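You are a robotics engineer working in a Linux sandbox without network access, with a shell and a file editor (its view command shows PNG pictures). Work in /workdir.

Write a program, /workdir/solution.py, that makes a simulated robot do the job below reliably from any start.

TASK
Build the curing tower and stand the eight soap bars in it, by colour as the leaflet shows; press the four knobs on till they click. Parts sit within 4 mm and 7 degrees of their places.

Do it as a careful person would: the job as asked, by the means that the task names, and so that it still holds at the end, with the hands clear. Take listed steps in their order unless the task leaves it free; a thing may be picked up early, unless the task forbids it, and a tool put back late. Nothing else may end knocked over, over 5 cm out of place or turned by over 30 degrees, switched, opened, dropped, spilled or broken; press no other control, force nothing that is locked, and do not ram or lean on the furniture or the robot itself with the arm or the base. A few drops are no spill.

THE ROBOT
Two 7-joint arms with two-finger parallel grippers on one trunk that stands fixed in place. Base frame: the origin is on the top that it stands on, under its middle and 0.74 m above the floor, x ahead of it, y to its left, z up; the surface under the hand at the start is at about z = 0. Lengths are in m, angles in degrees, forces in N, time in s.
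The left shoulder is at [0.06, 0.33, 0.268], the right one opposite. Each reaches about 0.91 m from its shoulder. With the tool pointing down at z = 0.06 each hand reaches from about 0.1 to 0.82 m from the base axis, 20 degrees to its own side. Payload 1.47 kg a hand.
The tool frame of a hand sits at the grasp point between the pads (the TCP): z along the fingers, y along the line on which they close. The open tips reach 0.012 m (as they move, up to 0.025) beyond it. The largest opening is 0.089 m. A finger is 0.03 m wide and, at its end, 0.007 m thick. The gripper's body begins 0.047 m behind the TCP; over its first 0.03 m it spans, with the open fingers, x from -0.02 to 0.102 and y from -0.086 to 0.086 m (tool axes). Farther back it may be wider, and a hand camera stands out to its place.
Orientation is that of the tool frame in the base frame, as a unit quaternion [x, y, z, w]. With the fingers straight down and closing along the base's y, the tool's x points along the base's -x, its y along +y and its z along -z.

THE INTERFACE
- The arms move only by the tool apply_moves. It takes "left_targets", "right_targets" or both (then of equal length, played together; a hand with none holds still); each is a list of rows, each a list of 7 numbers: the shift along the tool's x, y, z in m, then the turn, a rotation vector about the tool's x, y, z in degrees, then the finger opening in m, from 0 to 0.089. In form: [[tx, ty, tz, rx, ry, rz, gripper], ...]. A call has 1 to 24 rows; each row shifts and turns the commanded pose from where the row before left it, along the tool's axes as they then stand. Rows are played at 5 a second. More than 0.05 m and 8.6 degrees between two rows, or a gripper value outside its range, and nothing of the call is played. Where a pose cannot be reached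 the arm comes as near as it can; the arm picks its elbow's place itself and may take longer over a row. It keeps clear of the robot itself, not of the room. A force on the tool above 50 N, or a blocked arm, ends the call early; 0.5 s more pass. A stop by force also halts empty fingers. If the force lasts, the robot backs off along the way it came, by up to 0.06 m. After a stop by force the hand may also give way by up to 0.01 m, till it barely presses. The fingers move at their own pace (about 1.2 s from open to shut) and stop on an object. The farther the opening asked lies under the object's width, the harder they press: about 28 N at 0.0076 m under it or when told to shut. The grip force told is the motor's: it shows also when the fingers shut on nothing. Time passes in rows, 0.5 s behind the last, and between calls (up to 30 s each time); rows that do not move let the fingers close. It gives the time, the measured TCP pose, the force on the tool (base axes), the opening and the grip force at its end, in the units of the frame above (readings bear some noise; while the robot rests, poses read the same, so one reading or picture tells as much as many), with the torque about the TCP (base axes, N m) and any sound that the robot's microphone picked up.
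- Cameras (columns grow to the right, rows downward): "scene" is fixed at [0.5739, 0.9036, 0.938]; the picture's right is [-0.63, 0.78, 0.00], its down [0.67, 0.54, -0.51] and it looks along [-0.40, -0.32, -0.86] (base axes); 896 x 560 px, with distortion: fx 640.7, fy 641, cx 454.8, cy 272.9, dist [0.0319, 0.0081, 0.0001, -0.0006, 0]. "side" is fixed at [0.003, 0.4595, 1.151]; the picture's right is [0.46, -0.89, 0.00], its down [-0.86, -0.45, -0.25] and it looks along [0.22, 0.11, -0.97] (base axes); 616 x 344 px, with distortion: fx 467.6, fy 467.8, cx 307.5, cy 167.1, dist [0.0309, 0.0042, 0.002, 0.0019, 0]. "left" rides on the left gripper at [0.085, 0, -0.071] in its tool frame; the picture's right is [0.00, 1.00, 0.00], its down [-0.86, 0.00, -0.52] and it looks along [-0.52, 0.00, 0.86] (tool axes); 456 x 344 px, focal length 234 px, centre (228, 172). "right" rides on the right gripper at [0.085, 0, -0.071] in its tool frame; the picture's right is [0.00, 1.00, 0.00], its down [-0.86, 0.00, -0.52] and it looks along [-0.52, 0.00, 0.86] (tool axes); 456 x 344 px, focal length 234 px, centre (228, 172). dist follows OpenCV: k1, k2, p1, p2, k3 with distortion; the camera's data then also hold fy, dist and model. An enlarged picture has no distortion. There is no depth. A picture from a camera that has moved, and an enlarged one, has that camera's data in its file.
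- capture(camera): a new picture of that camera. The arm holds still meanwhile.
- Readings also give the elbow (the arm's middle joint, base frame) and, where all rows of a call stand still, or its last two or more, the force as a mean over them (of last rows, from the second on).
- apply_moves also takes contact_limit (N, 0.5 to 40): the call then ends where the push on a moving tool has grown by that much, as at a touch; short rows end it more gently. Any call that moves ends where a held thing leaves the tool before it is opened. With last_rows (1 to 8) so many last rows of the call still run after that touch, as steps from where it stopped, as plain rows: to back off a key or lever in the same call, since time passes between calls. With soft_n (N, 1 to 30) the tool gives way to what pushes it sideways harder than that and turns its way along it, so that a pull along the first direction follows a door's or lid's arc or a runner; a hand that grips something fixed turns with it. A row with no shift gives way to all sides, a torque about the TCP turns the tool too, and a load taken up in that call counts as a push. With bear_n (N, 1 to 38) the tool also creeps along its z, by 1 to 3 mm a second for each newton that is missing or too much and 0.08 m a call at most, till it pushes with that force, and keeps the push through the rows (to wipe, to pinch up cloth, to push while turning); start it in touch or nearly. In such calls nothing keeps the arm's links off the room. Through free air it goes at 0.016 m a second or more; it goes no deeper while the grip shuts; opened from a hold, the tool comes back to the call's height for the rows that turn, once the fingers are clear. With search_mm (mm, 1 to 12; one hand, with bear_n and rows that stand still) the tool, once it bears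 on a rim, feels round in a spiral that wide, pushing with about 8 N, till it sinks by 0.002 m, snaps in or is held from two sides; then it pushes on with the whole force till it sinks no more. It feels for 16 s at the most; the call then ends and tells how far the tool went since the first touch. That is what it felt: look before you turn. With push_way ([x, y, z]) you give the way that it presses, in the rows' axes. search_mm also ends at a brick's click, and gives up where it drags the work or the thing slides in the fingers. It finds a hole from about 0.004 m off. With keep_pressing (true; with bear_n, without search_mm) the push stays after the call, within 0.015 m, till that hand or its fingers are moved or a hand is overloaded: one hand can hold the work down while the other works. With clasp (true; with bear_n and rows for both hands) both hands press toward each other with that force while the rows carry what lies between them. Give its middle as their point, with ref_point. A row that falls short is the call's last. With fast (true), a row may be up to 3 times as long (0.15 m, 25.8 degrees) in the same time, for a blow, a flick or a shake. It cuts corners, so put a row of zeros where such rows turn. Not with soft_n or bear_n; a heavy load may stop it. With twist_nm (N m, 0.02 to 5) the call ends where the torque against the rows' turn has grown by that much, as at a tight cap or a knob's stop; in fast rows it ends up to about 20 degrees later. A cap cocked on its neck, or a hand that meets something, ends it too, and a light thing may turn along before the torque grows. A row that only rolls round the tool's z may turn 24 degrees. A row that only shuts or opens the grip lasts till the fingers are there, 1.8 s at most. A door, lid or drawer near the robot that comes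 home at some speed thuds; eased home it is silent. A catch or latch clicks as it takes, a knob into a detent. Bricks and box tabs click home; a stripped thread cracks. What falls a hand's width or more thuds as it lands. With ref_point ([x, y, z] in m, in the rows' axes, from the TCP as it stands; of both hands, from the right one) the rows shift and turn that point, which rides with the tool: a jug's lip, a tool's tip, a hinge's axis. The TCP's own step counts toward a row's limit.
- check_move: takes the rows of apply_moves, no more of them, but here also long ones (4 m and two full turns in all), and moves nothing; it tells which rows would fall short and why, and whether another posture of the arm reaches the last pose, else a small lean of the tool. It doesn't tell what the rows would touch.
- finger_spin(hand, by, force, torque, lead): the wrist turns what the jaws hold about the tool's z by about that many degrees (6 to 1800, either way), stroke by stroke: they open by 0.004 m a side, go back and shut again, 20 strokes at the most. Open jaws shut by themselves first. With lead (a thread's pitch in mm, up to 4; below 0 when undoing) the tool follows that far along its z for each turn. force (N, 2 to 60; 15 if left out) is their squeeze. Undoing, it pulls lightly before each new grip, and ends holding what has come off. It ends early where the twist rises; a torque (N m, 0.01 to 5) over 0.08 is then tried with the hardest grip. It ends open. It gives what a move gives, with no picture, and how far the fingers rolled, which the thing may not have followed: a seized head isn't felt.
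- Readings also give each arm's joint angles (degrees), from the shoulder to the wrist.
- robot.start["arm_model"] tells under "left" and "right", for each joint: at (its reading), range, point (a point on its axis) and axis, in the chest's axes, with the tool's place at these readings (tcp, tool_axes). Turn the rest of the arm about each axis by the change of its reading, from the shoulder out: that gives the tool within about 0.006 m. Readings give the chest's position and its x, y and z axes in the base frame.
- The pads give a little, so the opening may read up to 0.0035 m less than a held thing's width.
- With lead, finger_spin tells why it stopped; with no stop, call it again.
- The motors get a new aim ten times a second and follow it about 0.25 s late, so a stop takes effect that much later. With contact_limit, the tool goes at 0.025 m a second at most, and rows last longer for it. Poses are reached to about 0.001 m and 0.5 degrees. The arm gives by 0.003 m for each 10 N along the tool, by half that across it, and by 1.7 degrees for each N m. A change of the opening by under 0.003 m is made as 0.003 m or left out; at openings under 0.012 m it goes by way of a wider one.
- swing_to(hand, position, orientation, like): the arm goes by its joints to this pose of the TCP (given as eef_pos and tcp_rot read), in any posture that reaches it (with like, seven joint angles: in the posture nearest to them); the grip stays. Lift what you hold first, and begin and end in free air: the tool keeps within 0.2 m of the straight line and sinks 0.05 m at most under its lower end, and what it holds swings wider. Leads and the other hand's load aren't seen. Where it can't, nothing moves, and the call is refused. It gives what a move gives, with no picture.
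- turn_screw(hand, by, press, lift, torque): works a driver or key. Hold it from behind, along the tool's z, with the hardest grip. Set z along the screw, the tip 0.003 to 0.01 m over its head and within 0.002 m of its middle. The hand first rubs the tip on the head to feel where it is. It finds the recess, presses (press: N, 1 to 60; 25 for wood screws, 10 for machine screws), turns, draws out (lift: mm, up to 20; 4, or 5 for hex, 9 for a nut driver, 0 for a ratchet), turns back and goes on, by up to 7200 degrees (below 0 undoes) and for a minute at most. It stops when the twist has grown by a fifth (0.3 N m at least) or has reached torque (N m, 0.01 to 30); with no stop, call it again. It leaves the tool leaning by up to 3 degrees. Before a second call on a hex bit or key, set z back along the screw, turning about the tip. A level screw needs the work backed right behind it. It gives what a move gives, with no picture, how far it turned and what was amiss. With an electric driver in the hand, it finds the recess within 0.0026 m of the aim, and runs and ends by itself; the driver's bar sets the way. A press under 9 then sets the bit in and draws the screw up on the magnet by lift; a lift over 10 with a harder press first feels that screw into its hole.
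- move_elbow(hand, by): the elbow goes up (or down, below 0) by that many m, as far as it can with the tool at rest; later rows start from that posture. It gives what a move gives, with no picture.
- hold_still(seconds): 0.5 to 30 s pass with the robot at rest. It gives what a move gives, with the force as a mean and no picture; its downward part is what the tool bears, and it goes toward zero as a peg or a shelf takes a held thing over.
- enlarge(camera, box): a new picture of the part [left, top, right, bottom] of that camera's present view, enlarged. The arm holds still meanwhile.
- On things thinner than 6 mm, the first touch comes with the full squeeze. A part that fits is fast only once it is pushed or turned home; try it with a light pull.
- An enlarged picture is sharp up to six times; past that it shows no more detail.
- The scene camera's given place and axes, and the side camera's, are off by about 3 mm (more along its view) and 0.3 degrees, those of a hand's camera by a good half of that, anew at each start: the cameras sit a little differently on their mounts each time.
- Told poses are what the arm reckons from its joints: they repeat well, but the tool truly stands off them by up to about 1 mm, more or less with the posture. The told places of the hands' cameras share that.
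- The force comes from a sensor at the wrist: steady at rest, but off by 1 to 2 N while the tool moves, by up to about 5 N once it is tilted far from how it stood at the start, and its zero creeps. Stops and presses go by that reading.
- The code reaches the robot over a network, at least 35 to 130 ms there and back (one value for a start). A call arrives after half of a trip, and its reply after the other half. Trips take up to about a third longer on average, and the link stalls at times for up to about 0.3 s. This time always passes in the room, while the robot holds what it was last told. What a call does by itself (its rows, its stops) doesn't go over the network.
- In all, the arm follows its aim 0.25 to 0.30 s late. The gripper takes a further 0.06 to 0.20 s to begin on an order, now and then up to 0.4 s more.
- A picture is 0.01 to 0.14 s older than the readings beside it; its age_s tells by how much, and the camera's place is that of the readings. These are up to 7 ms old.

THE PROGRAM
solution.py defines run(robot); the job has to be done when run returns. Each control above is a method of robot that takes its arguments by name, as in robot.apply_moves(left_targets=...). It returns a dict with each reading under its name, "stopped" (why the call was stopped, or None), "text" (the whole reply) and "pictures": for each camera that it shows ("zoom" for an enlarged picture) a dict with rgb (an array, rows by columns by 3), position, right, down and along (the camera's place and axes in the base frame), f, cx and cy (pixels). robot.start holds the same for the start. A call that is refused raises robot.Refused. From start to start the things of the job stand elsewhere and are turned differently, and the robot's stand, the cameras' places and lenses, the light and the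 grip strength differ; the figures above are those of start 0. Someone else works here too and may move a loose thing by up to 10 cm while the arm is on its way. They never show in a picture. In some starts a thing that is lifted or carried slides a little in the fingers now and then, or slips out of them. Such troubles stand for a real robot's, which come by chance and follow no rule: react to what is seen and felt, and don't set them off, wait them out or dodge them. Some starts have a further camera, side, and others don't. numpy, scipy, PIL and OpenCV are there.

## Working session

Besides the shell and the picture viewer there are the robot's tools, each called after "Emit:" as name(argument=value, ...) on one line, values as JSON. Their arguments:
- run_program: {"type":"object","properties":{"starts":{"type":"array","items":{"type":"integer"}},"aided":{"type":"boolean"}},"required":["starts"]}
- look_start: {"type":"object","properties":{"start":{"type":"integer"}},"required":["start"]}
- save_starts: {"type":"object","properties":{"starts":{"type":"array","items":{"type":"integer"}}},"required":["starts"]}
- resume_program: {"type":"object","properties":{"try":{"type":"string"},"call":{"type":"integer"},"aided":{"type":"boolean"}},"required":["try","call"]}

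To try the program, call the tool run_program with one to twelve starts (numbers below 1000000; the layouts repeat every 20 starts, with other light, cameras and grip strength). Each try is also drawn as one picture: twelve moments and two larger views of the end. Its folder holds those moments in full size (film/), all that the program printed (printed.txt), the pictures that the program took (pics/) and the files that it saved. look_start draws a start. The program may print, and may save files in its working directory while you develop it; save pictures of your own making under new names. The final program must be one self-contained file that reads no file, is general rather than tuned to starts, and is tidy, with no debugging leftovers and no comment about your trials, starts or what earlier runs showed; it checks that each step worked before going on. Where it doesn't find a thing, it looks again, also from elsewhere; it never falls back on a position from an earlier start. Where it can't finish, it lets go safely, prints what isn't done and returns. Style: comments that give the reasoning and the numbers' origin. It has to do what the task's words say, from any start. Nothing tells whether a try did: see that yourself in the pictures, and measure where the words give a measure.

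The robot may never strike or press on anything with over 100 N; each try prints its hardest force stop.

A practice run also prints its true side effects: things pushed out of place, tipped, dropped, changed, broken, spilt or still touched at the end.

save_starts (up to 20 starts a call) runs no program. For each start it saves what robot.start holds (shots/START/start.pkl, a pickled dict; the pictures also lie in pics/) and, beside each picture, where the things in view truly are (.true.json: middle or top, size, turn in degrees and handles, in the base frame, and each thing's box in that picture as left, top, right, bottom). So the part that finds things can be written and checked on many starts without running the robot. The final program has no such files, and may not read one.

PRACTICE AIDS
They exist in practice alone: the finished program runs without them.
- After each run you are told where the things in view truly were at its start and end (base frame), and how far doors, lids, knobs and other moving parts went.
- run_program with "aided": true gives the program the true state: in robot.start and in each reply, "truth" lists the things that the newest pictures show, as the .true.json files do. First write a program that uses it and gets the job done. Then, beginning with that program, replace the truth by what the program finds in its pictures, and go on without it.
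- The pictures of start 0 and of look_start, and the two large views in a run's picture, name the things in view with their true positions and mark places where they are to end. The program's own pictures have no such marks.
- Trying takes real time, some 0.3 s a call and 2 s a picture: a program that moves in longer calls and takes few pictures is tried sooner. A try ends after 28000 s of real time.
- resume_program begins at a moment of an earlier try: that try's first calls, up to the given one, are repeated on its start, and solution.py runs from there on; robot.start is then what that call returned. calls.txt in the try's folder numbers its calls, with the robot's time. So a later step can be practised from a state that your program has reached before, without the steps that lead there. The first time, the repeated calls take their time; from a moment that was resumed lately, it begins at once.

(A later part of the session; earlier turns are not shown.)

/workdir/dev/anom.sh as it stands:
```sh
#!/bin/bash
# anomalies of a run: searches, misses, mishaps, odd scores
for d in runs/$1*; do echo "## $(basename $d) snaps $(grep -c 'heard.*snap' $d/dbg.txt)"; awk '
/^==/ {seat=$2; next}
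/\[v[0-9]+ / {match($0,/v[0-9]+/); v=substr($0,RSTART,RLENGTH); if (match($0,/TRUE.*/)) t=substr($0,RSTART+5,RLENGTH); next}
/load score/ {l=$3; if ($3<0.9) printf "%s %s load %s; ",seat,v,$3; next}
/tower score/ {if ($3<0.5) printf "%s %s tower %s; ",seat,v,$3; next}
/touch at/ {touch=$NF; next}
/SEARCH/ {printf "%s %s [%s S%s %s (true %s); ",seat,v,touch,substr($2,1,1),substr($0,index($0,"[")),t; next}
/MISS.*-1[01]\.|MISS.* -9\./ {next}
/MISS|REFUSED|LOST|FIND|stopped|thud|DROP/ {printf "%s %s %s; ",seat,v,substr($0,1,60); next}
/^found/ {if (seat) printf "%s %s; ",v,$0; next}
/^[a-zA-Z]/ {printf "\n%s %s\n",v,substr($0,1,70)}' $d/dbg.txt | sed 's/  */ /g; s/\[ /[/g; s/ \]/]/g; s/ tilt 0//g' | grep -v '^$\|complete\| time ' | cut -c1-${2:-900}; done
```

Emit:
run_program(starts=[80,81,82,83,84,85,86,87,88,89], aided=true)

```text
start 80: the program ran to its end; ended at 892 s after 501 calls; force stops 0; side effects: none; picture: runs/033_start80/film.png
truly, at the start (base frame, m): tower base middle [0.215, 0.5, 0.017], turned -90.0 degrees; slatted shelf middle [0.359, 0.511, 0.019], turned -97.0 degrees; tower post middle [0.24, 0.306, 0.066], turned -90.0 degrees; tower post middle [0.24, 0.254, 0.066], turned -90.0 degrees; tower post middle [0.24, 0.202, 0.066], turned -90.0 degrees; tower post middle [0.24, 0.15, 0.066], turned -90.0 degrees; purple soap bar middle [0.098, 0.617, 0.024], turned -63.0 degrees; green soap bar middle [0.368, 0.701, 0.024], turned -133.0 degrees; green soap bar middle [0.071, 0.744, 0.024], turned 135.0 degrees; purple soap bar middle [0.39, 0.781, 0.024], turned 155.0 degrees; yellow soap bar middle [0.179, 0.754, 0.024], turned -112.0 degrees; pink soap bar middle [0.268, 0.84, 0.024], turned -87.0 degrees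; pink soap bar middle [0.159, 0.687, 0.024], turned -115.0 degrees; yellow soap bar middle [0.251, 0.658, 0.024], turned -89.0 degrees; post knob middle [0.09, 0.446, 0.012], turned 23.0 degrees; post knob middle [0.34, 0.319, 0.012], turned -11.0 degrees
truly, at the end (base frame, m): tower base middle [0.215, 0.499, 0.017], turned -90.0 degrees; slatted shelf middle [0.215, 0.499, 0.123], turned -90.0 degrees; tower post middle [0.184, 0.391, 0.072], turned -60.0 degrees; tower post middle [0.246, 0.39, 0.072], turned -28.0 degrees; tower post middle [0.246, 0.607, 0.072], turned 76.0 degrees; tower post middle [0.184, 0.607, 0.072], turned 43.0 degrees; purple soap bar middle [0.215, 0.433, 0.041], turned -90.0 degrees; green soap bar middle [0.215, 0.474, 0.041], turned -90.0 degrees; green soap bar middle [0.215, 0.522, 0.041], turned 90.0 degrees; purple soap bar middle [0.215, 0.564, 0.041], turned 90.0 degrees; yellow soap bar middle [0.215, 0.432, 0.137], turned 90.0 degrees; pink soap bar middle [0.215, 0.475, 0.137], turned -90.0 degrees; pink soap bar middle [0.215, 0.523, 0.137], turned -90.0 degrees; yellow soap bar middle [0.215, 0.564, 0.137], turned -90.0 degrees; post knob middle [0.184, 0.607, 0.132], turned -23.0 degrees; post knob middle [0.184, 0.391, 0.132], turned 19.0 degrees
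The tower is complete.
time 892 looks 72 cpu 194

start 81: the program ran to its end; ended at 748 s after 497 calls; force stops 0; side effects: none; picture: runs/033_start81/film.png
truly, at the start (base frame, m): tower base middle [0.213, 0.293, 0.017], turned -92.0 degrees; slatted shelf middle [0.375, 0.29, 0.019], turned 106.0 degrees; tower post middle [0.21, 0.114, 0.066], turned -82.0 degrees; tower post middle [0.217, 0.062, 0.066], turned -82.0 degrees; tower post middle [0.224, 0.011, 0.066], turned -82.0 degrees; tower post middle [0.231, -0.041, 0.066], turned -82.0 degrees; purple soap bar middle [0.003, 0.429, 0.024], turned 44.0 degrees; green soap bar middle [0.364, 0.49, 0.024], turned -72.0 degrees; green soap bar middle [0.061, 0.516, 0.024], turned 137.0 degrees; purple soap bar middle [0.321, 0.558, 0.024], turned -56.0 degrees; yellow soap bar middle [0.198, 0.49, 0.024], turned -83.0 degrees; pink soap bar middle [0.372, 0.638, 0.024], turned 66.0 degrees; pink soap bar middle [0.17, 0.549, 0.024], turned -73.0 degrees; yellow soap bar middle [0.279, 0.461, 0.024], turned -94.0 degrees; post knob middle [0.417, 0.117, 0.012], turned 23.0 degrees; post knob middle [0.295, -0.048, 0.012], turned 150.0 degrees
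truly, at the end (base frame, m): tower base middle [0.212, 0.293, 0.017], turned -92.0 degrees; slatted shelf middle [0.212, 0.293, 0.123], turned 88.0 degrees; tower post middle [0.24, 0.184, 0.072], turned -54.0 degrees; tower post middle [0.177, 0.186, 0.072], turned -14.0 degrees; tower post middle [0.248, 0.4, 0.072], turned -10.0 degrees; tower post middle [0.185, 0.402, 0.072], turned -25.0 degrees; purple soap bar middle [0.215, 0.36, 0.041], turned -92.0 degrees; green soap bar middle [0.212, 0.27, 0.041], turned 88.0 degrees; green soap bar middle [0.213, 0.317, 0.041], turned 88.0 degrees; purple soap bar middle [0.21, 0.228, 0.041], turned 88.0 degrees; yellow soap bar middle [0.21, 0.226, 0.137], turned -92.0 degrees; pink soap bar middle [0.213, 0.316, 0.137], turned 88.0 degrees; pink soap bar middle [0.212, 0.268, 0.137], turned -92.0 degrees; yellow soap bar middle [0.215, 0.359, 0.137], turned -92.0 degrees; post knob middle [0.185, 0.402, 0.132], turned 141.0 degrees; post knob middle [0.177, 0.186, 0.132], turned 148.0 degrees
The tower is complete.
time 748 looks 71 cpu 128

start 82: the program ran to its end; ended at 803 s after 500 calls; force stops 0; side effects: none; picture: runs/033_start82/film.png
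truly, at the start (base frame, m): tower base middle [0.203, 0.412, 0.017], turned -93.0 degrees; slatted shelf middle [0.369, 0.382, 0.019], turned -98.0 degrees; tower post middle [0.25, 0.213, 0.066], turned -83.0 degrees; tower post middle [0.257, 0.162, 0.066], turned -83.0 degrees; tower post middle [0.263, 0.11, 0.066], turned -83.0 degrees; tower post middle [0.269, 0.058, 0.066], turned -83.0 degrees; purple soap bar middle [0.081, 0.511, 0.024], turned 31.0 degrees; green soap bar middle [0.377, 0.618, 0.024], turned -109.0 degrees; green soap bar middle [0.213, 0.693, 0.024], turned -173.0 degrees; purple soap bar middle [0.298, 0.623, 0.024], turned -95.0 degrees; yellow soap bar middle [0.085, 0.612, 0.024], turned -79.0 degrees; pink soap bar middle [0.371, 0.712, 0.024], turned -65.0 degrees; pink soap bar middle [0.14, 0.692, 0.024], turned 98.0 degrees; yellow soap bar middle [0.201, 0.601, 0.024], turned 55.0 degrees; post knob middle [0.159, 0.114, 0.012], turned 142.0 degrees; post knob middle [0.075, 0.185, 0.012], turned -177.0 degrees
truly, at the end (base frame, m): tower base middle [0.204, 0.412, 0.017], turned -93.0 degrees; slatted shelf middle [0.204, 0.412, 0.123], turned -93.0 degrees; tower post middle [0.229, 0.302, 0.072], turned -98.0 degrees; tower post middle [0.167, 0.305, 0.072], turned 22.0 degrees; tower post middle [0.24, 0.519, 0.072], turned 4.0 degrees; tower post middle [0.178, 0.521, 0.072], turned 27.0 degrees; purple soap bar middle [0.201, 0.346, 0.041], turned -93.0 degrees; green soap bar middle [0.202, 0.388, 0.041], turned 87.0 degrees; green soap bar middle [0.205, 0.436, 0.041], turned 87.0 degrees; purple soap bar middle [0.206, 0.478, 0.041], turned -93.0 degrees; yellow soap bar middle [0.201, 0.346, 0.137],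 turned -93.0 degrees; pink soap bar middle [0.206, 0.436, 0.137], turned -93.0 degrees; pink soap bar middle [0.203, 0.388, 0.137], turned 87.0 degrees; yellow soap bar middle [0.208, 0.477, 0.137], turned -93.0 degrees; post knob middle [0.167, 0.305, 0.132], turned -175.0 degrees; post knob middle [0.178, 0.521, 0.132], turned -62.0 degrees
The tower is complete.
time 803 looks 70 cpu 155

start 83: the program ran to its end; ended at 781 s after 495 calls; force stops 0; side effects: none; picture: runs/033_start83/film.png
truly, at the start (base frame, m): tower base middle [0.224, 0.396, 0.017], turned 84.0 degrees; slatted shelf middle [0.385, 0.509, 0.019], turned 89.0 degrees; tower post middle [0.201, 0.209, 0.066], turned -96.0 degrees; tower post middle [0.195, 0.157, 0.066], turned -96.0 degrees; tower post middle [0.19, 0.105, 0.066], turned -96.0 degrees; tower post middle [0.184, 0.054, 0.066], turned -96.0 degrees; purple soap bar middle [0.02, 0.497, 0.024], turned -121.0 degrees; green soap bar middle [0.2, 0.681, 0.024], turned -101.0 degrees; green soap bar middle [0.179, 0.748, 0.024], turned 3.0 degrees; purple soap bar middle [0.319, 0.668, 0.024], turned -88.0 degrees; yellow soap bar middle [0.102, 0.565, 0.024], turned -99.0 degrees; pink soap bar middle [0.29, 0.73, 0.024], turned -55.0 degrees; pink soap bar middle [0.131, 0.667, 0.024], turned -1.0 degrees; yellow soap bar middle [0.258, 0.58, 0.024], turned -121.0 degrees; post knob middle [0.259, 0.223, 0.012], turned 54.0 degrees; post knob middle [0.321, 0.297, 0.012], turned 2.0 degrees
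truly, at the end (base frame, m): tower base middle [0.224, 0.396, 0.017], turned 83.0 degrees; slatted shelf middle [0.224, 0.395, 0.123], turned 83.0 degrees; tower post middle [0.181, 0.292, 0.072], turned -73.0 degrees; tower post middle [0.243, 0.284, 0.072], turned -58.0 degrees; tower post middle [0.268, 0.5, 0.072], turned 4.0 degrees; tower post middle [0.207, 0.507, 0.072], turned 5.0 degrees; purple soap bar middle [0.216, 0.331, 0.041], turned 83.0 degrees; green soap bar middle [0.222, 0.372, 0.041], turned 83.0 degrees; green soap bar middle [0.227, 0.419, 0.041], turned 83.0 degrees; yellow soap bar middle [0.217, 0.329, 0.137], turned 83.0 degrees; pink soap bar middle [0.227, 0.418, 0.137], turned -97.0 degrees; pink soap bar middle [0.222, 0.371, 0.137], turned -97.0 degrees; yellow soap bar middle [0.231, 0.46, 0.137], turned 83.0 degrees; post knob middle [0.207, 0.507, 0.132], turned 122.0 degrees; post knob middle [0.181, 0.292, 0.132], turned -5.0 degrees; post knob middle [0.243, 0.284, 0.132], turned -51.0 degrees
The tower is complete.
time 781 looks 70 cpu 133

start 84: the program ran to its end; ended at 776 s after 483 calls; force stops 0; side effects: none; picture: runs/033_start84/film.png
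truly, at the start (base frame, m): tower base middle [0.243, 0.391, 0.017], turned -93.0 degrees; slatted shelf middle [0.403, 0.537, 0.019], turned 94.0 degrees; tower post middle [0.288, 0.189, 0.066], turned -118.0 degrees; tower post middle [0.264, 0.144, 0.066], turned -118.0 degrees; tower post middle [0.239, 0.098, 0.066], turned -118.0 degrees; tower post middle [0.215, 0.052, 0.066], turned -118.0 degrees; purple soap bar middle [0.13, 0.526, 0.024], turned -150.0 degrees; green soap bar middle [0.208, 0.577, 0.024], turned -94.0 degrees; green soap bar middle [0.047, 0.724, 0.024], turned -112.0 degrees; purple soap bar middle [0.297, 0.638, 0.024], turned -79.0 degrees; yellow soap bar middle [0.087, 0.612, 0.024], turned -109.0 degrees; pink soap bar middle [0.258, 0.704, 0.024], turned -78.0 degrees; pink soap bar middle [0.178, 0.652, 0.024], turned 67.0 degrees; yellow soap bar middle [0.302, 0.555, 0.024], turned -89.0 degrees; post knob middle [0.106, 0.421, 0.012], turned -73.0 degrees; post knob middle [0.102, 0.207, 0.012], turned 177.0 degrees
truly, at the end (base frame, m): tower base middle [0.243, 0.391, 0.017], turned -93.0 degrees; slatted shelf middle [0.243, 0.392, 0.123], turned 88.0 degrees; tower post middle [0.269, 0.282, 0.072], turned -90.0 degrees; tower post middle [0.279, 0.498, 0.072], turned -30.0 degrees; tower post middle [0.217, 0.501, 0.072], turned -15.0 degrees; purple soap bar middle [0.24, 0.326, 0.041], turned 87.0 degrees; green soap bar middle [0.241, 0.368, 0.041], turned -93.0 degrees; green soap bar middle [0.244, 0.416, 0.041], turned -92.0 degrees; purple soap bar middle [0.245, 0.457, 0.041], turned -92.0 degrees; yellow soap bar middle [0.241, 0.325, 0.137], turned 87.0 degrees; pink soap bar middle [0.244, 0.415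, 0.137], turned -92.0 degrees; pink soap bar middle [0.242, 0.368, 0.137], turned 88.0 degrees; yellow soap bar middle [0.246, 0.457, 0.137], turned -92.0 degrees; post knob middle [0.217, 0.501, 0.132], turned -107.0 degrees; post knob middle [0.279, 0.498, 0.132], turned -109.0 degrees; post knob middle [0.207, 0.285, 0.132], turned -141.0 degrees
The tower is complete.
time 776 looks 70 cpu 180

start 85: the program ran to its end; ended at 825 s after 512 calls; force stops 0; side effects: none; picture: runs/033_start85/film.png
truly, at the start (base frame, m): tower base middle [0.215, 0.2, 0.017], turned -90.0 degrees; slatted shelf middle [0.381, 0.207, 0.019], turned -96.0 degrees; tower post middle [0.26, 0.008, 0.066], turned -94.0 degrees; tower post middle [0.256, -0.044, 0.066], turned -94.0 degrees; tower post middle [0.252, -0.096, 0.066], turned -94.0 degrees; tower post middle [0.248, -0.148, 0.066], turned -94.0 degrees; purple soap bar middle [0.201, 0.376, 0.024], turned -94.0 degrees; green soap bar middle [0.412, 0.441, 0.024], turned -88.0 degrees; green soap bar middle [0.165, 0.547, 0.024], turned -98.0 degrees; purple soap bar middle [0.268, 0.448, 0.024], turned 111.0 degrees; yellow soap bar middle [0.155, 0.426, 0.024], turned -101.0 degrees; pink soap bar middle [0.357, 0.54, 0.024], turned -34.0 degrees; pink soap bar middle [0.188, 0.489, 0.024], turned -78.0 degrees; yellow soap bar middle [0.315, 0.383, 0.024], turned -95.0 degrees; post knob middle [0.05, -0.161, 0.012], turned 11.0 degrees; post knob middle [0.338, 0.031, 0.012], turned -24.0 degrees
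truly, at the end (base frame, m): tower base middle [0.215, 0.2, 0.017], turned -90.0 degrees; slatted shelf middle [0.215, 0.2, 0.123], turned -90.0 degrees; tower post middle [0.246, 0.092, 0.072], turned -92.0 degrees; tower post middle [0.184, 0.092, 0.072], turned -90.0 degrees; tower post middle [0.246, 0.308, 0.072], turned -59.0 degrees; tower post middle [0.184, 0.308, 0.072], turned -60.0 degrees; purple soap bar middle [0.214, 0.265, 0.041], turned -90.0 degrees; green soap bar middle [0.214, 0.176, 0.041], turned -90.0 degrees; green soap bar middle [0.215, 0.224, 0.041], turned -90.0 degrees; purple soap bar middle [0.214, 0.134, 0.041], turned 90.0 degrees; yellow soap bar middle [0.215, 0.266, 0.137], turned -90.0 degrees; pink soap bar middle [0.215, 0.177, 0.137], turned -90.0 degrees; pink soap bar middle [0.216, 0.225, 0.137], turned -90.0 degrees; yellow soap bar middle [0.215, 0.134, 0.137], turned -90.0 degrees; post knob middle [0.246, 0.308, 0.132], turned -13.0 degrees; post knob middle [0.245, 0.091, 0.132], turned -21.0 degrees
knob: the tower had to be looked at from on high
The tower is complete.
time 825 looks 75 cpu 174

start 86: the program ran to its end; ended at 807 s after 494 calls; force stops 0; side effects: none; picture: runs/033_start86/film.png
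truly, at the start (base frame, m): tower base middle [0.207, 0.298, 0.017], turned -91.0 degrees; slatted shelf middle [0.343, 0.3, 0.019], turned -90.0 degrees; tower post middle [0.21, 0.103, 0.066], turned -72.0 degrees; tower post middle [0.226, 0.054, 0.066], turned -72.0 degrees; tower post middle [0.242, 0.004, 0.066], turned -72.0 degrees; tower post middle [0.258, -0.045, 0.066], turned -72.0 degrees; purple soap bar middle [0.076, 0.425, 0.024], turned -84.0 degrees; green soap bar middle [0.378, 0.458, 0.024], turned 90.0 degrees; green soap bar middle [0.062, 0.609, 0.024], turned -124.0 degrees; purple soap bar middle [0.366, 0.551, 0.024], turned -64.0 degrees; yellow soap bar middle [0.212, 0.525, 0.024], turned -110.0 degrees; pink soap bar middle [0.274, 0.582, 0.024], turned -78.0 degrees; pink soap bar middle [0.157, 0.59, 0.024], turned -92.0 degrees; yellow soap bar middle [0.301, 0.5, 0.024], turned -87.0 degrees; post knob middle [0.408, 0.119, 0.012], turned -46.0 degrees; post knob middle [0.043, 0.121, 0.012], turned -9.0 degrees
truly, at the end (base frame, m): tower base middle [0.207, 0.298, 0.017], turned -91.0 degrees; slatted shelf middle [0.206, 0.298, 0.123], turned -91.0 degrees; tower post middle [0.236, 0.19, 0.072], turned -42.0 degrees; tower post middle [0.173, 0.191, 0.072], turned -125.0 degrees; tower post middle [0.24, 0.406, 0.072], turned 40.0 degrees; tower post middle [0.178, 0.407, 0.072], turned 16.0 degrees; purple soap bar middle [0.208, 0.364, 0.041], turned -91.0 degrees; green soap bar middle [0.207, 0.274, 0.041], turned -91.0 degrees; green soap bar middle [0.207, 0.323, 0.041], turned 89.0 degrees; purple soap bar middle [0.205, 0.233, 0.041], turned 89.0 degrees; yellow soap bar middle [0.208, 0.365, 0.137],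 turned -91.0 degrees; pink soap bar middle [0.206, 0.275, 0.137], turned -91.0 degrees; pink soap bar middle [0.207, 0.323, 0.137], turned -91.0 degrees; yellow soap bar middle [0.206, 0.232, 0.137], turned -91.0 degrees; post knob middle [0.173, 0.191, 0.132], turned -18.0 degrees; post knob middle [0.24, 0.406, 0.132], turned 160.0 degrees
The tower is complete.
time 807 looks 71 cpu 157

start 87: the program ran to its end; ended at 950 s after 555 calls; force stops 0; side effects: none; picture: runs/033_start87/film.png
truly, at the start (base frame, m): tower base middle [0.196, 0.39, 0.017], turned -94.0 degrees; slatted shelf middle [0.385, 0.385, 0.019], turned -96.0 degrees; tower post middle [0.23, 0.199, 0.066], turned -91.0 degrees; tower post middle [0.229, 0.147, 0.066], turned -91.0 degrees; tower post middle [0.228, 0.095, 0.066], turned -91.0 degrees; tower post middle [0.228, 0.043, 0.066], turned -91.0 degrees; purple soap bar middle [0.115, 0.582, 0.024], turned -62.0 degrees; green soap bar middle [0.332, 0.626, 0.024], turned 101.0 degrees; green soap bar middle [0.15, 0.679, 0.024], turned -111.0 degrees; purple soap bar middle [0.306, 0.706, 0.024], turned -85.0 degrees; yellow soap bar middle [0.207, 0.608, 0.024], turned -58.0 degrees; pink soap bar middle [0.425, 0.722, 0.024], turned 157.0 degrees; pink soap bar middle [0.237, 0.702, 0.024], turned -30.0 degrees; yellow soap bar middle [0.33, 0.564, 0.024], turned -103.0 degrees; post knob middle [-0.026, 0.162, 0.012], turned -147.0 degrees; post knob middle [0.369, 0.169, 0.012], turned -169.0 degrees
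truly, at the end (base frame, m): tower base middle [0.196, 0.39, 0.017], turned -95.0 degrees; slatted shelf middle [0.196, 0.39, 0.123], turned -95.0 degrees; tower post middle [0.218, 0.28, 0.072], turned -85.0 degrees; tower post middle [0.157, 0.284, 0.072], turned -27.0 degrees; tower post middle [0.236, 0.495, 0.072], turned 18.0 degrees; tower post middle [0.174, 0.5, 0.072], turned 56.0 degrees; purple soap bar middle [0.192, 0.325, 0.041], turned -95.0 degrees; green soap bar middle [0.194, 0.366, 0.041], turned 85.0 degrees; green soap bar middle [0.199, 0.413, 0.041], turned 85.0 degrees; purple soap bar middle [0.201, 0.456, 0.041], turned -95.0 degrees; yellow soap bar middle [0.202, 0.456, 0.137], turned -94.0 degrees; pink soap bar middle [0.198, 0.414, 0.137], turned -95.0 degrees; pink soap bar middle [0.195, 0.366, 0.137], turned -95.0 degrees; yellow soap bar middle [0.192, 0.323, 0.137], turned -95.0 degrees; post knob middle [0.174, 0.5, 0.132], turned 23.0 degrees; post knob middle [0.219, 0.28, 0.132], turned -135.0 degrees
purple bar: the part slipped out of the fingers
The tower is complete.
time 950 looks 82 cpu 191

start 88: the program ran to its end; ended at 821 s after 501 calls; force stops 0; side effects: none; picture: runs/033_start88/film.png
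truly, at the start (base frame, m): tower base middle [0.21, 0.392, 0.017], turned -81.0 degrees; slatted shelf middle [0.347, 0.4, 0.019], turned -89.0 degrees; tower post middle [0.246, 0.205, 0.066], turned -96.0 degrees; tower post middle [0.241, 0.154, 0.066], turned -96.0 degrees; tower post middle [0.236, 0.102, 0.066], turned -96.0 degrees; tower post middle [0.231, 0.05, 0.066], turned -96.0 degrees; purple soap bar middle [0.161, 0.57, 0.024], turned -102.0 degrees; green soap bar middle [0.315, 0.578, 0.024], turned -44.0 degrees; green soap bar middle [0.117, 0.655, 0.024], turned -22.0 degrees; purple soap bar middle [0.356, 0.669, 0.024], turned -51.0 degrees; yellow soap bar middle [0.073, 0.578, 0.024], turned -77.0 degrees; pink soap bar middle [0.355, 0.737, 0.024], turned 105.0 degrees; pink soap bar middle [0.238, 0.566, 0.024], turned 104.0 degrees; yellow soap bar middle [0.371, 0.59, 0.024], turned 5.0 degrees; post knob middle [0.064, 0.516, 0.012], turned 71.0 degrees; post knob middle [0.306, 0.157, 0.012], turned -100.0 degrees
truly, at the end (base frame, m): tower base middle [0.209, 0.393, 0.017], turned -81.0 degrees; slatted shelf middle [0.21, 0.393, 0.123], turned -81.0 degrees; tower post middle [0.257, 0.291, 0.072], turned -47.0 degrees; tower post middle [0.196, 0.281, 0.072], turned -53.0 degrees; tower post middle [0.223, 0.504, 0.072], turned -12.0 degrees; tower post middle [0.162, 0.495, 0.072], turned 4.0 degrees; purple soap bar middle [0.22, 0.328, 0.041], turned -81.0 degrees; green soap bar middle [0.213, 0.369, 0.041], turned -81.0 degrees; green soap bar middle [0.206, 0.417, 0.041], turned 99.0 degrees; purple soap bar middle [0.198, 0.458, 0.041], turned 99.0 degrees; yellow soap bar middle [0.22, 0.327, 0.137], turned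 -81.0 degrees; pink soap bar middle [0.214, 0.368, 0.137], turned 99.0 degrees; pink soap bar middle [0.206, 0.416, 0.137], turned 99.0 degrees; yellow soap bar middle [0.199, 0.457, 0.137], turned 99.0 degrees; post knob middle [0.223, 0.504, 0.132], turned 33.0 degrees; post knob middle [0.257, 0.291, 0.132], turned -66.0 degrees
The tower is complete.
time 821 looks 71 cpu 158

start 89: the program ran to its end; ended at 847 s after 501 calls; force stops 0; side effects: none; picture: runs/033_start89/film.png
truly, at the start (base frame, m): tower base middle [0.232, 0.412, 0.017], turned -90.0 degrees; slatted shelf middle [0.397, 0.393, 0.019], turned 91.0 degrees; tower post middle [0.213, 0.215, 0.066], turned -89.0 degrees; tower post middle [0.214, 0.163, 0.066], turned -89.0 degrees; tower post middle [0.216, 0.111, 0.066], turned -89.0 degrees; tower post middle [0.217, 0.059, 0.066], turned -89.0 degrees; purple soap bar middle [0.092, 0.583, 0.024], turned -60.0 degrees; green soap bar middle [0.384, 0.598, 0.024], turned 94.0 degrees; green soap bar middle [0.101, 0.686, 0.024], turned 72.0 degrees; purple soap bar middle [0.33, 0.665, 0.024], turned 144.0 degrees; yellow soap bar middle [0.251, 0.601, 0.024], turned -97.0 degrees; pink soap bar middle [0.413, 0.654, 0.024], turned 61.0 degrees; pink soap bar middle [0.21, 0.665, 0.024], turned -79.0 degrees; yellow soap bar middle [0.32, 0.555, 0.024], turned 179.0 degrees; post knob middle [0.084, 0.165, 0.012], turned -70.0 degrees; post knob middle [0.136, 0.431, 0.012], turned 56.0 degrees
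truly, at the end (base frame, m): tower base middle [0.232, 0.412, 0.017], turned -90.0 degrees; slatted shelf middle [0.232, 0.411, 0.123], turned 90.0 degrees; tower post middle [0.264, 0.304, 0.072], turned -48.0 degrees; tower post middle [0.202, 0.304, 0.072], turned -38.0 degrees; tower post middle [0.263, 0.52, 0.072], turned 19.0 degrees; tower post middle [0.201, 0.52, 0.072], turned 15.0 degrees; green soap bar middle [0.232, 0.388, 0.041], turned -90.0 degrees; purple soap bar middle [0.231, 0.478, 0.041], turned 90.0 degrees; yellow soap bar middle [0.232, 0.345, 0.137], turned -90.0 degrees; pink soap bar middle [0.232, 0.436, 0.137], turned 90.0 degrees; pink soap bar middle [0.232, 0.388, 0.137], turned -90.0 degrees; yellow soap bar middle [0.232, 0.477, 0.137], turned 90.0 degrees; post knob middle [0.263, 0.52, 0.132], turned 38.0 degrees; post knob middle [0.201, 0.52, 0.132], turned 75.0 degrees; post knob middle [0.264, 0.304, 0.132], turned 100.0 degrees; post knob middle [0.202, 0.303, 0.132], turned -144.0 degrees
The tower is complete.
time 847 looks 72 cpu 166
```

```bash
cd /workdir; dev/anom.sh 033 700; grep -l TRACEBACK runs/033*/dbg.txt
```

```text
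## 033_start80 snaps 4
green v13 [1.6] SF [0.5 -1.7 1.3] (true [0.4 -0.1 -0.6]); post v26 [20.7] SF [-3.1 -0.8 -0.4] (true [-0.1 1.5 0.1] tilt 1); post v30 [16.9] ST [0.6 -2.3 -2.7] (true [-0.3 -0.6 -0.3] tilt 1); post v39 [20.8] SF [-1.7 2. -0.1] (true [0.3 0.5 -0.5] tilt 1); 
## 033_start81 snaps 4
purple v21 [6.9] ST [2.4 -0.4 0.9] (true [-0.3 1.5 0.3]); post v37 [20.3] SF [-0.9 1. -0.7] (true [-0.2 0.5 -0.3] tilt 1); 
## 033_start82 snaps 4
post v29 [20.1] ST [-2.4 2.6 -0.1] (true [0.2 0.5 0.2] tilt 1); post v37 [20.1] SF [0.6 3.7 -1.6] (true [-0.6 1. -0.5]); knob v47 load 0.83; knob v48 load 0.87; 
## 033_start83 snaps 4
post v33 [20.8] SF [-1.8 2. 0.1] (true [0.2 0.7 -0.3]); post v37 [20.4] SF [6.3 3.7 0.2] (true [0.3 0.6 0.]); knob v47 load 0.82; 
## 033_start84 snaps 4
knob v47 load 0.77; knob v48 load 0.80; 
## 033_start85 snaps 4
post v29 [20.1] SF [-1.6 3.5 -0.4] (true [-0.5 1.1 -0.3] tilt 1); knob v54 tower 0.38; knob v56 FIND TOWER score 0.90 shift [0.6 0.1 0.2] turn -0.31; 
v56 knob: the tower had to be looked at from on high
knob v58 tower 0.49; pink v69 [2.1] SF [4.3 2.1 2.1] (true [1.3 -0.6 -0.4] tilt 1); 
## 033_start86 snaps 4
post v25 [] SF [-2.5 1.3 -0.] (true [-0.1 -0.3 0.2]); post v29 [21.9] SF [-5.9 0.9 0.1] (true [-0.1 -0. 0.5] tilt 1); post v33 [20.5] SF [-0.4 2.5 0.] (true [-0.4 1.1 0.3]); knob v53 load 0.66; knob v54 load 0.79; 
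## 033_start87 snaps 4
green v13 [5.7] SF [0.4 -0.6 0.2] (true [0.5 0.7 0.2]); green v17 [7.4] SF [0.4 -3. 1.5] (true [-0.2 -0.7 0.5]); purple v19 stopped apply_moves stopped in row 3 (left hand): the he; 
v19 purple bar: the part slipped out of the fingers
post v48 [20.5] SF [-2. 1.2 -0.7] (true [-0.7 0.7 0.4] tilt 1); knob v58 load 0.80; knob v59 load 0.86; yellow v68 [1.6] SF [3.1 -3.5 1.9] (true [0.7 0.2 0.9]); yellow v80 [1.9] SF [4.4 -1.5 2.4] (true [0.6 0.3 -0.3]); 
## 033_start88 snaps 4
purple v22 [2.1] ST [-1.7 0.8 2.3] (true [1.3 0. 0.7] tilt 1); post v26 [21.1] SF [-1.5 1.2 0.2] (true [-0.2 -0. -0.4] tilt 1); post v30 [20.6] SF [-2.6 0.1 -0.2] (true [0.1 0.8 0.2] tilt 1); post v38 [] ST [-0. -0.3 -2.2] (true [-0.2 0.7 0.2] tilt 1); 
## 033_start89 snaps 4
post v26 [] SF [-1.2 1.9 -12.9] (true [-0.1 0.3 -0.4] tilt 1); post v30 [20.1] ST [-4. 1.4 0.7] (true [0.3 0.8 -0.2] tilt 1); post v39 [20.6] SF [-2.6 2. -0.1] (true [-0.6 0.8 0.3] tilt 1); yellow v59 [1.7] SF [-3.2 -1.7 2.2] (true [0.5 -1.6 0.2]); 
```

View /workdir/runs/033_start89/film.png

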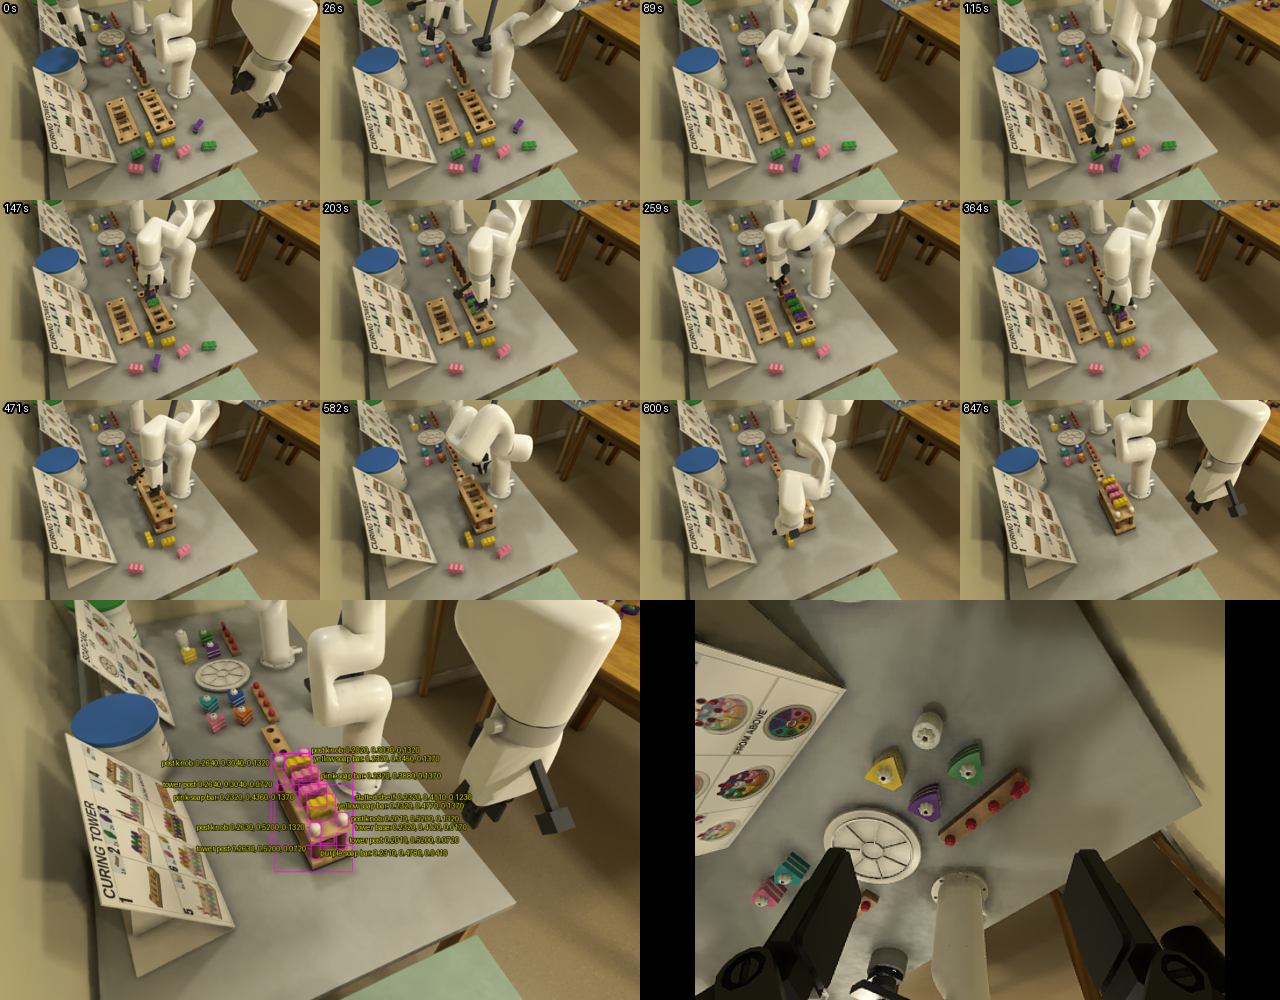

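```bash
cd /workdir; grep -n -A14 'v24 ' runs/033_start89/dbg.txt | cut -c1-150; grep -n "search_mm" -A1 runs/033_start89/log.txt | head -4 | cut -c1-700; echo; grep -n -B3 -A12 'FIND TOWER' runs/033_start85/dbg.txt | cut -c1-150
```

```text
95:  [v24 t=238 cpu=82]
96-  review brown 0.05 share 0.64 score 0.84 moved [-1.   0.1]
97-  review brown 0.00 share 0.73 score 0.78 moved [-1.   0.7]
98-  review white 0.09 share 1.00 score 0.72 moved [-1.   2.2]
99-  review white 0.14 share 1.00 score 0.89 moved [-0.6  0.8]
100-  review white 0.07 share 1.00 score 0.88 moved [-1.3  1.7]
101-  [v25 t=248 cpu=83] TRUE [ 0.   0.5 -0.5] tilt 1
102-  load score 1.44 shift [0.  0.1 0. ] turn -0.6
103-  tower score 0.81 shift [ 1.3  0.5 -0. ] turn -0.45
104-  [v26 t=254 cpu=83] TRUE [-0.1  0.3 -0.4] tilt 1
105-  load score 1.43 shift [12.9  0.1  0.1] turn 0.9
106-  tower score 0.73 shift [0.2 0.3 0. ] turn -0.15
107-  touch at [ 0.2 -0.4  8. ]
108-  PUSH to [-0.4 -0.4  4.8]
109-  SEARCH False to [ -1.2   1.9 -12.9]
321:apply_moves {'left_targets': (3, [0.0, -0.0, 0.0, -0.0, -0.0, 0.0], 0.0), 'bear_n': 6, 'push_way': [0.0010010410027193948, 0.0017303423320459003, 0.9999980019141663], 'search_mm': 5}
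322-    'time_s: 278.7\nleft_eef_pos: [0.2623, 0.3068, 0.1046]\nleft_tcp_rot: [0.855, -0.518, -0.005, -0.002]\nleft_wrist_force: [-2.6, -1.2, 7.0]\nleft_mean force: [-0.02, -1.06, 5.93]\nleft_wrist_torque: [0.09, 0.23, 0.0]\nleft_grip_width: 0.0196\nleft_grip_force: 27.3\nleft_joint angles: [9.1, -49.9, -3.0, 177.0, -3.3, 53.4, -53.2]\nleft_elbow: [-0.1279, 0.3633, 0.4972]\nright_eef_pos: [0.3432, -0.6135, 0.3463]\nright_tcp_rot: [0.925, -0.381, -0.001, -0.001]\nright_wrist_force: [0.0, 0.8, -0.2]\nright_mean force: [0.23, 0.56, -0.37]\nright_wrist_torque: [-0.1, 0.01, 0.0]\nright_grip_width: 0.0887\nright_grip_force:' None 'first touch: [-0.0014, 0.0024, -0.0009]\nchest posi'
--
375:apply_moves {'left_targets': (3, [-0.0, 0.0, -0.0, 0.0, 0.0, -0.0], 0.0), 'bear_n': 6, 'push_way': [0.1186423039205876, -0.0018492204855204454, 0.9929353373226331], 'search_mm': 5}

225-  tower score 0.38 shift [-0.6  0.3  0.2] turn -0.83
226-  [v55 t=588 cpu=116]
227-  [v56 t=591 cpu=117]
228:  FIND TOWER score 0.90 shift [0.6 0.1 0.2] turn -0.31
229-knob: the tower had to be looked at from on high
230-  [v57 t=625 cpu=147]
231-  load score 1.83 shift [-0. -0.  0.] turn 0.6
232-  tower score 0.61 shift [-0.2 -0.  -0. ] turn 0.02
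233-  [v58 t=629 cpu=149]
234-  load score 1.84 shift [-0. -0. -0.] turn 0.5
235-  tower score 0.49 shift [ 0.5 -0.9 -0. ] turn 0.00
236-  touch at [ 0.  -0.2  2.6]
237-  knob top at [ 0.3 -0.5  2.2] tilt 10
238-    heard snap apply_moves
239-  pressed 20 [ 3.4 -0.5  0.4]
240-== yellow bar [-0.066  0.   ]
```

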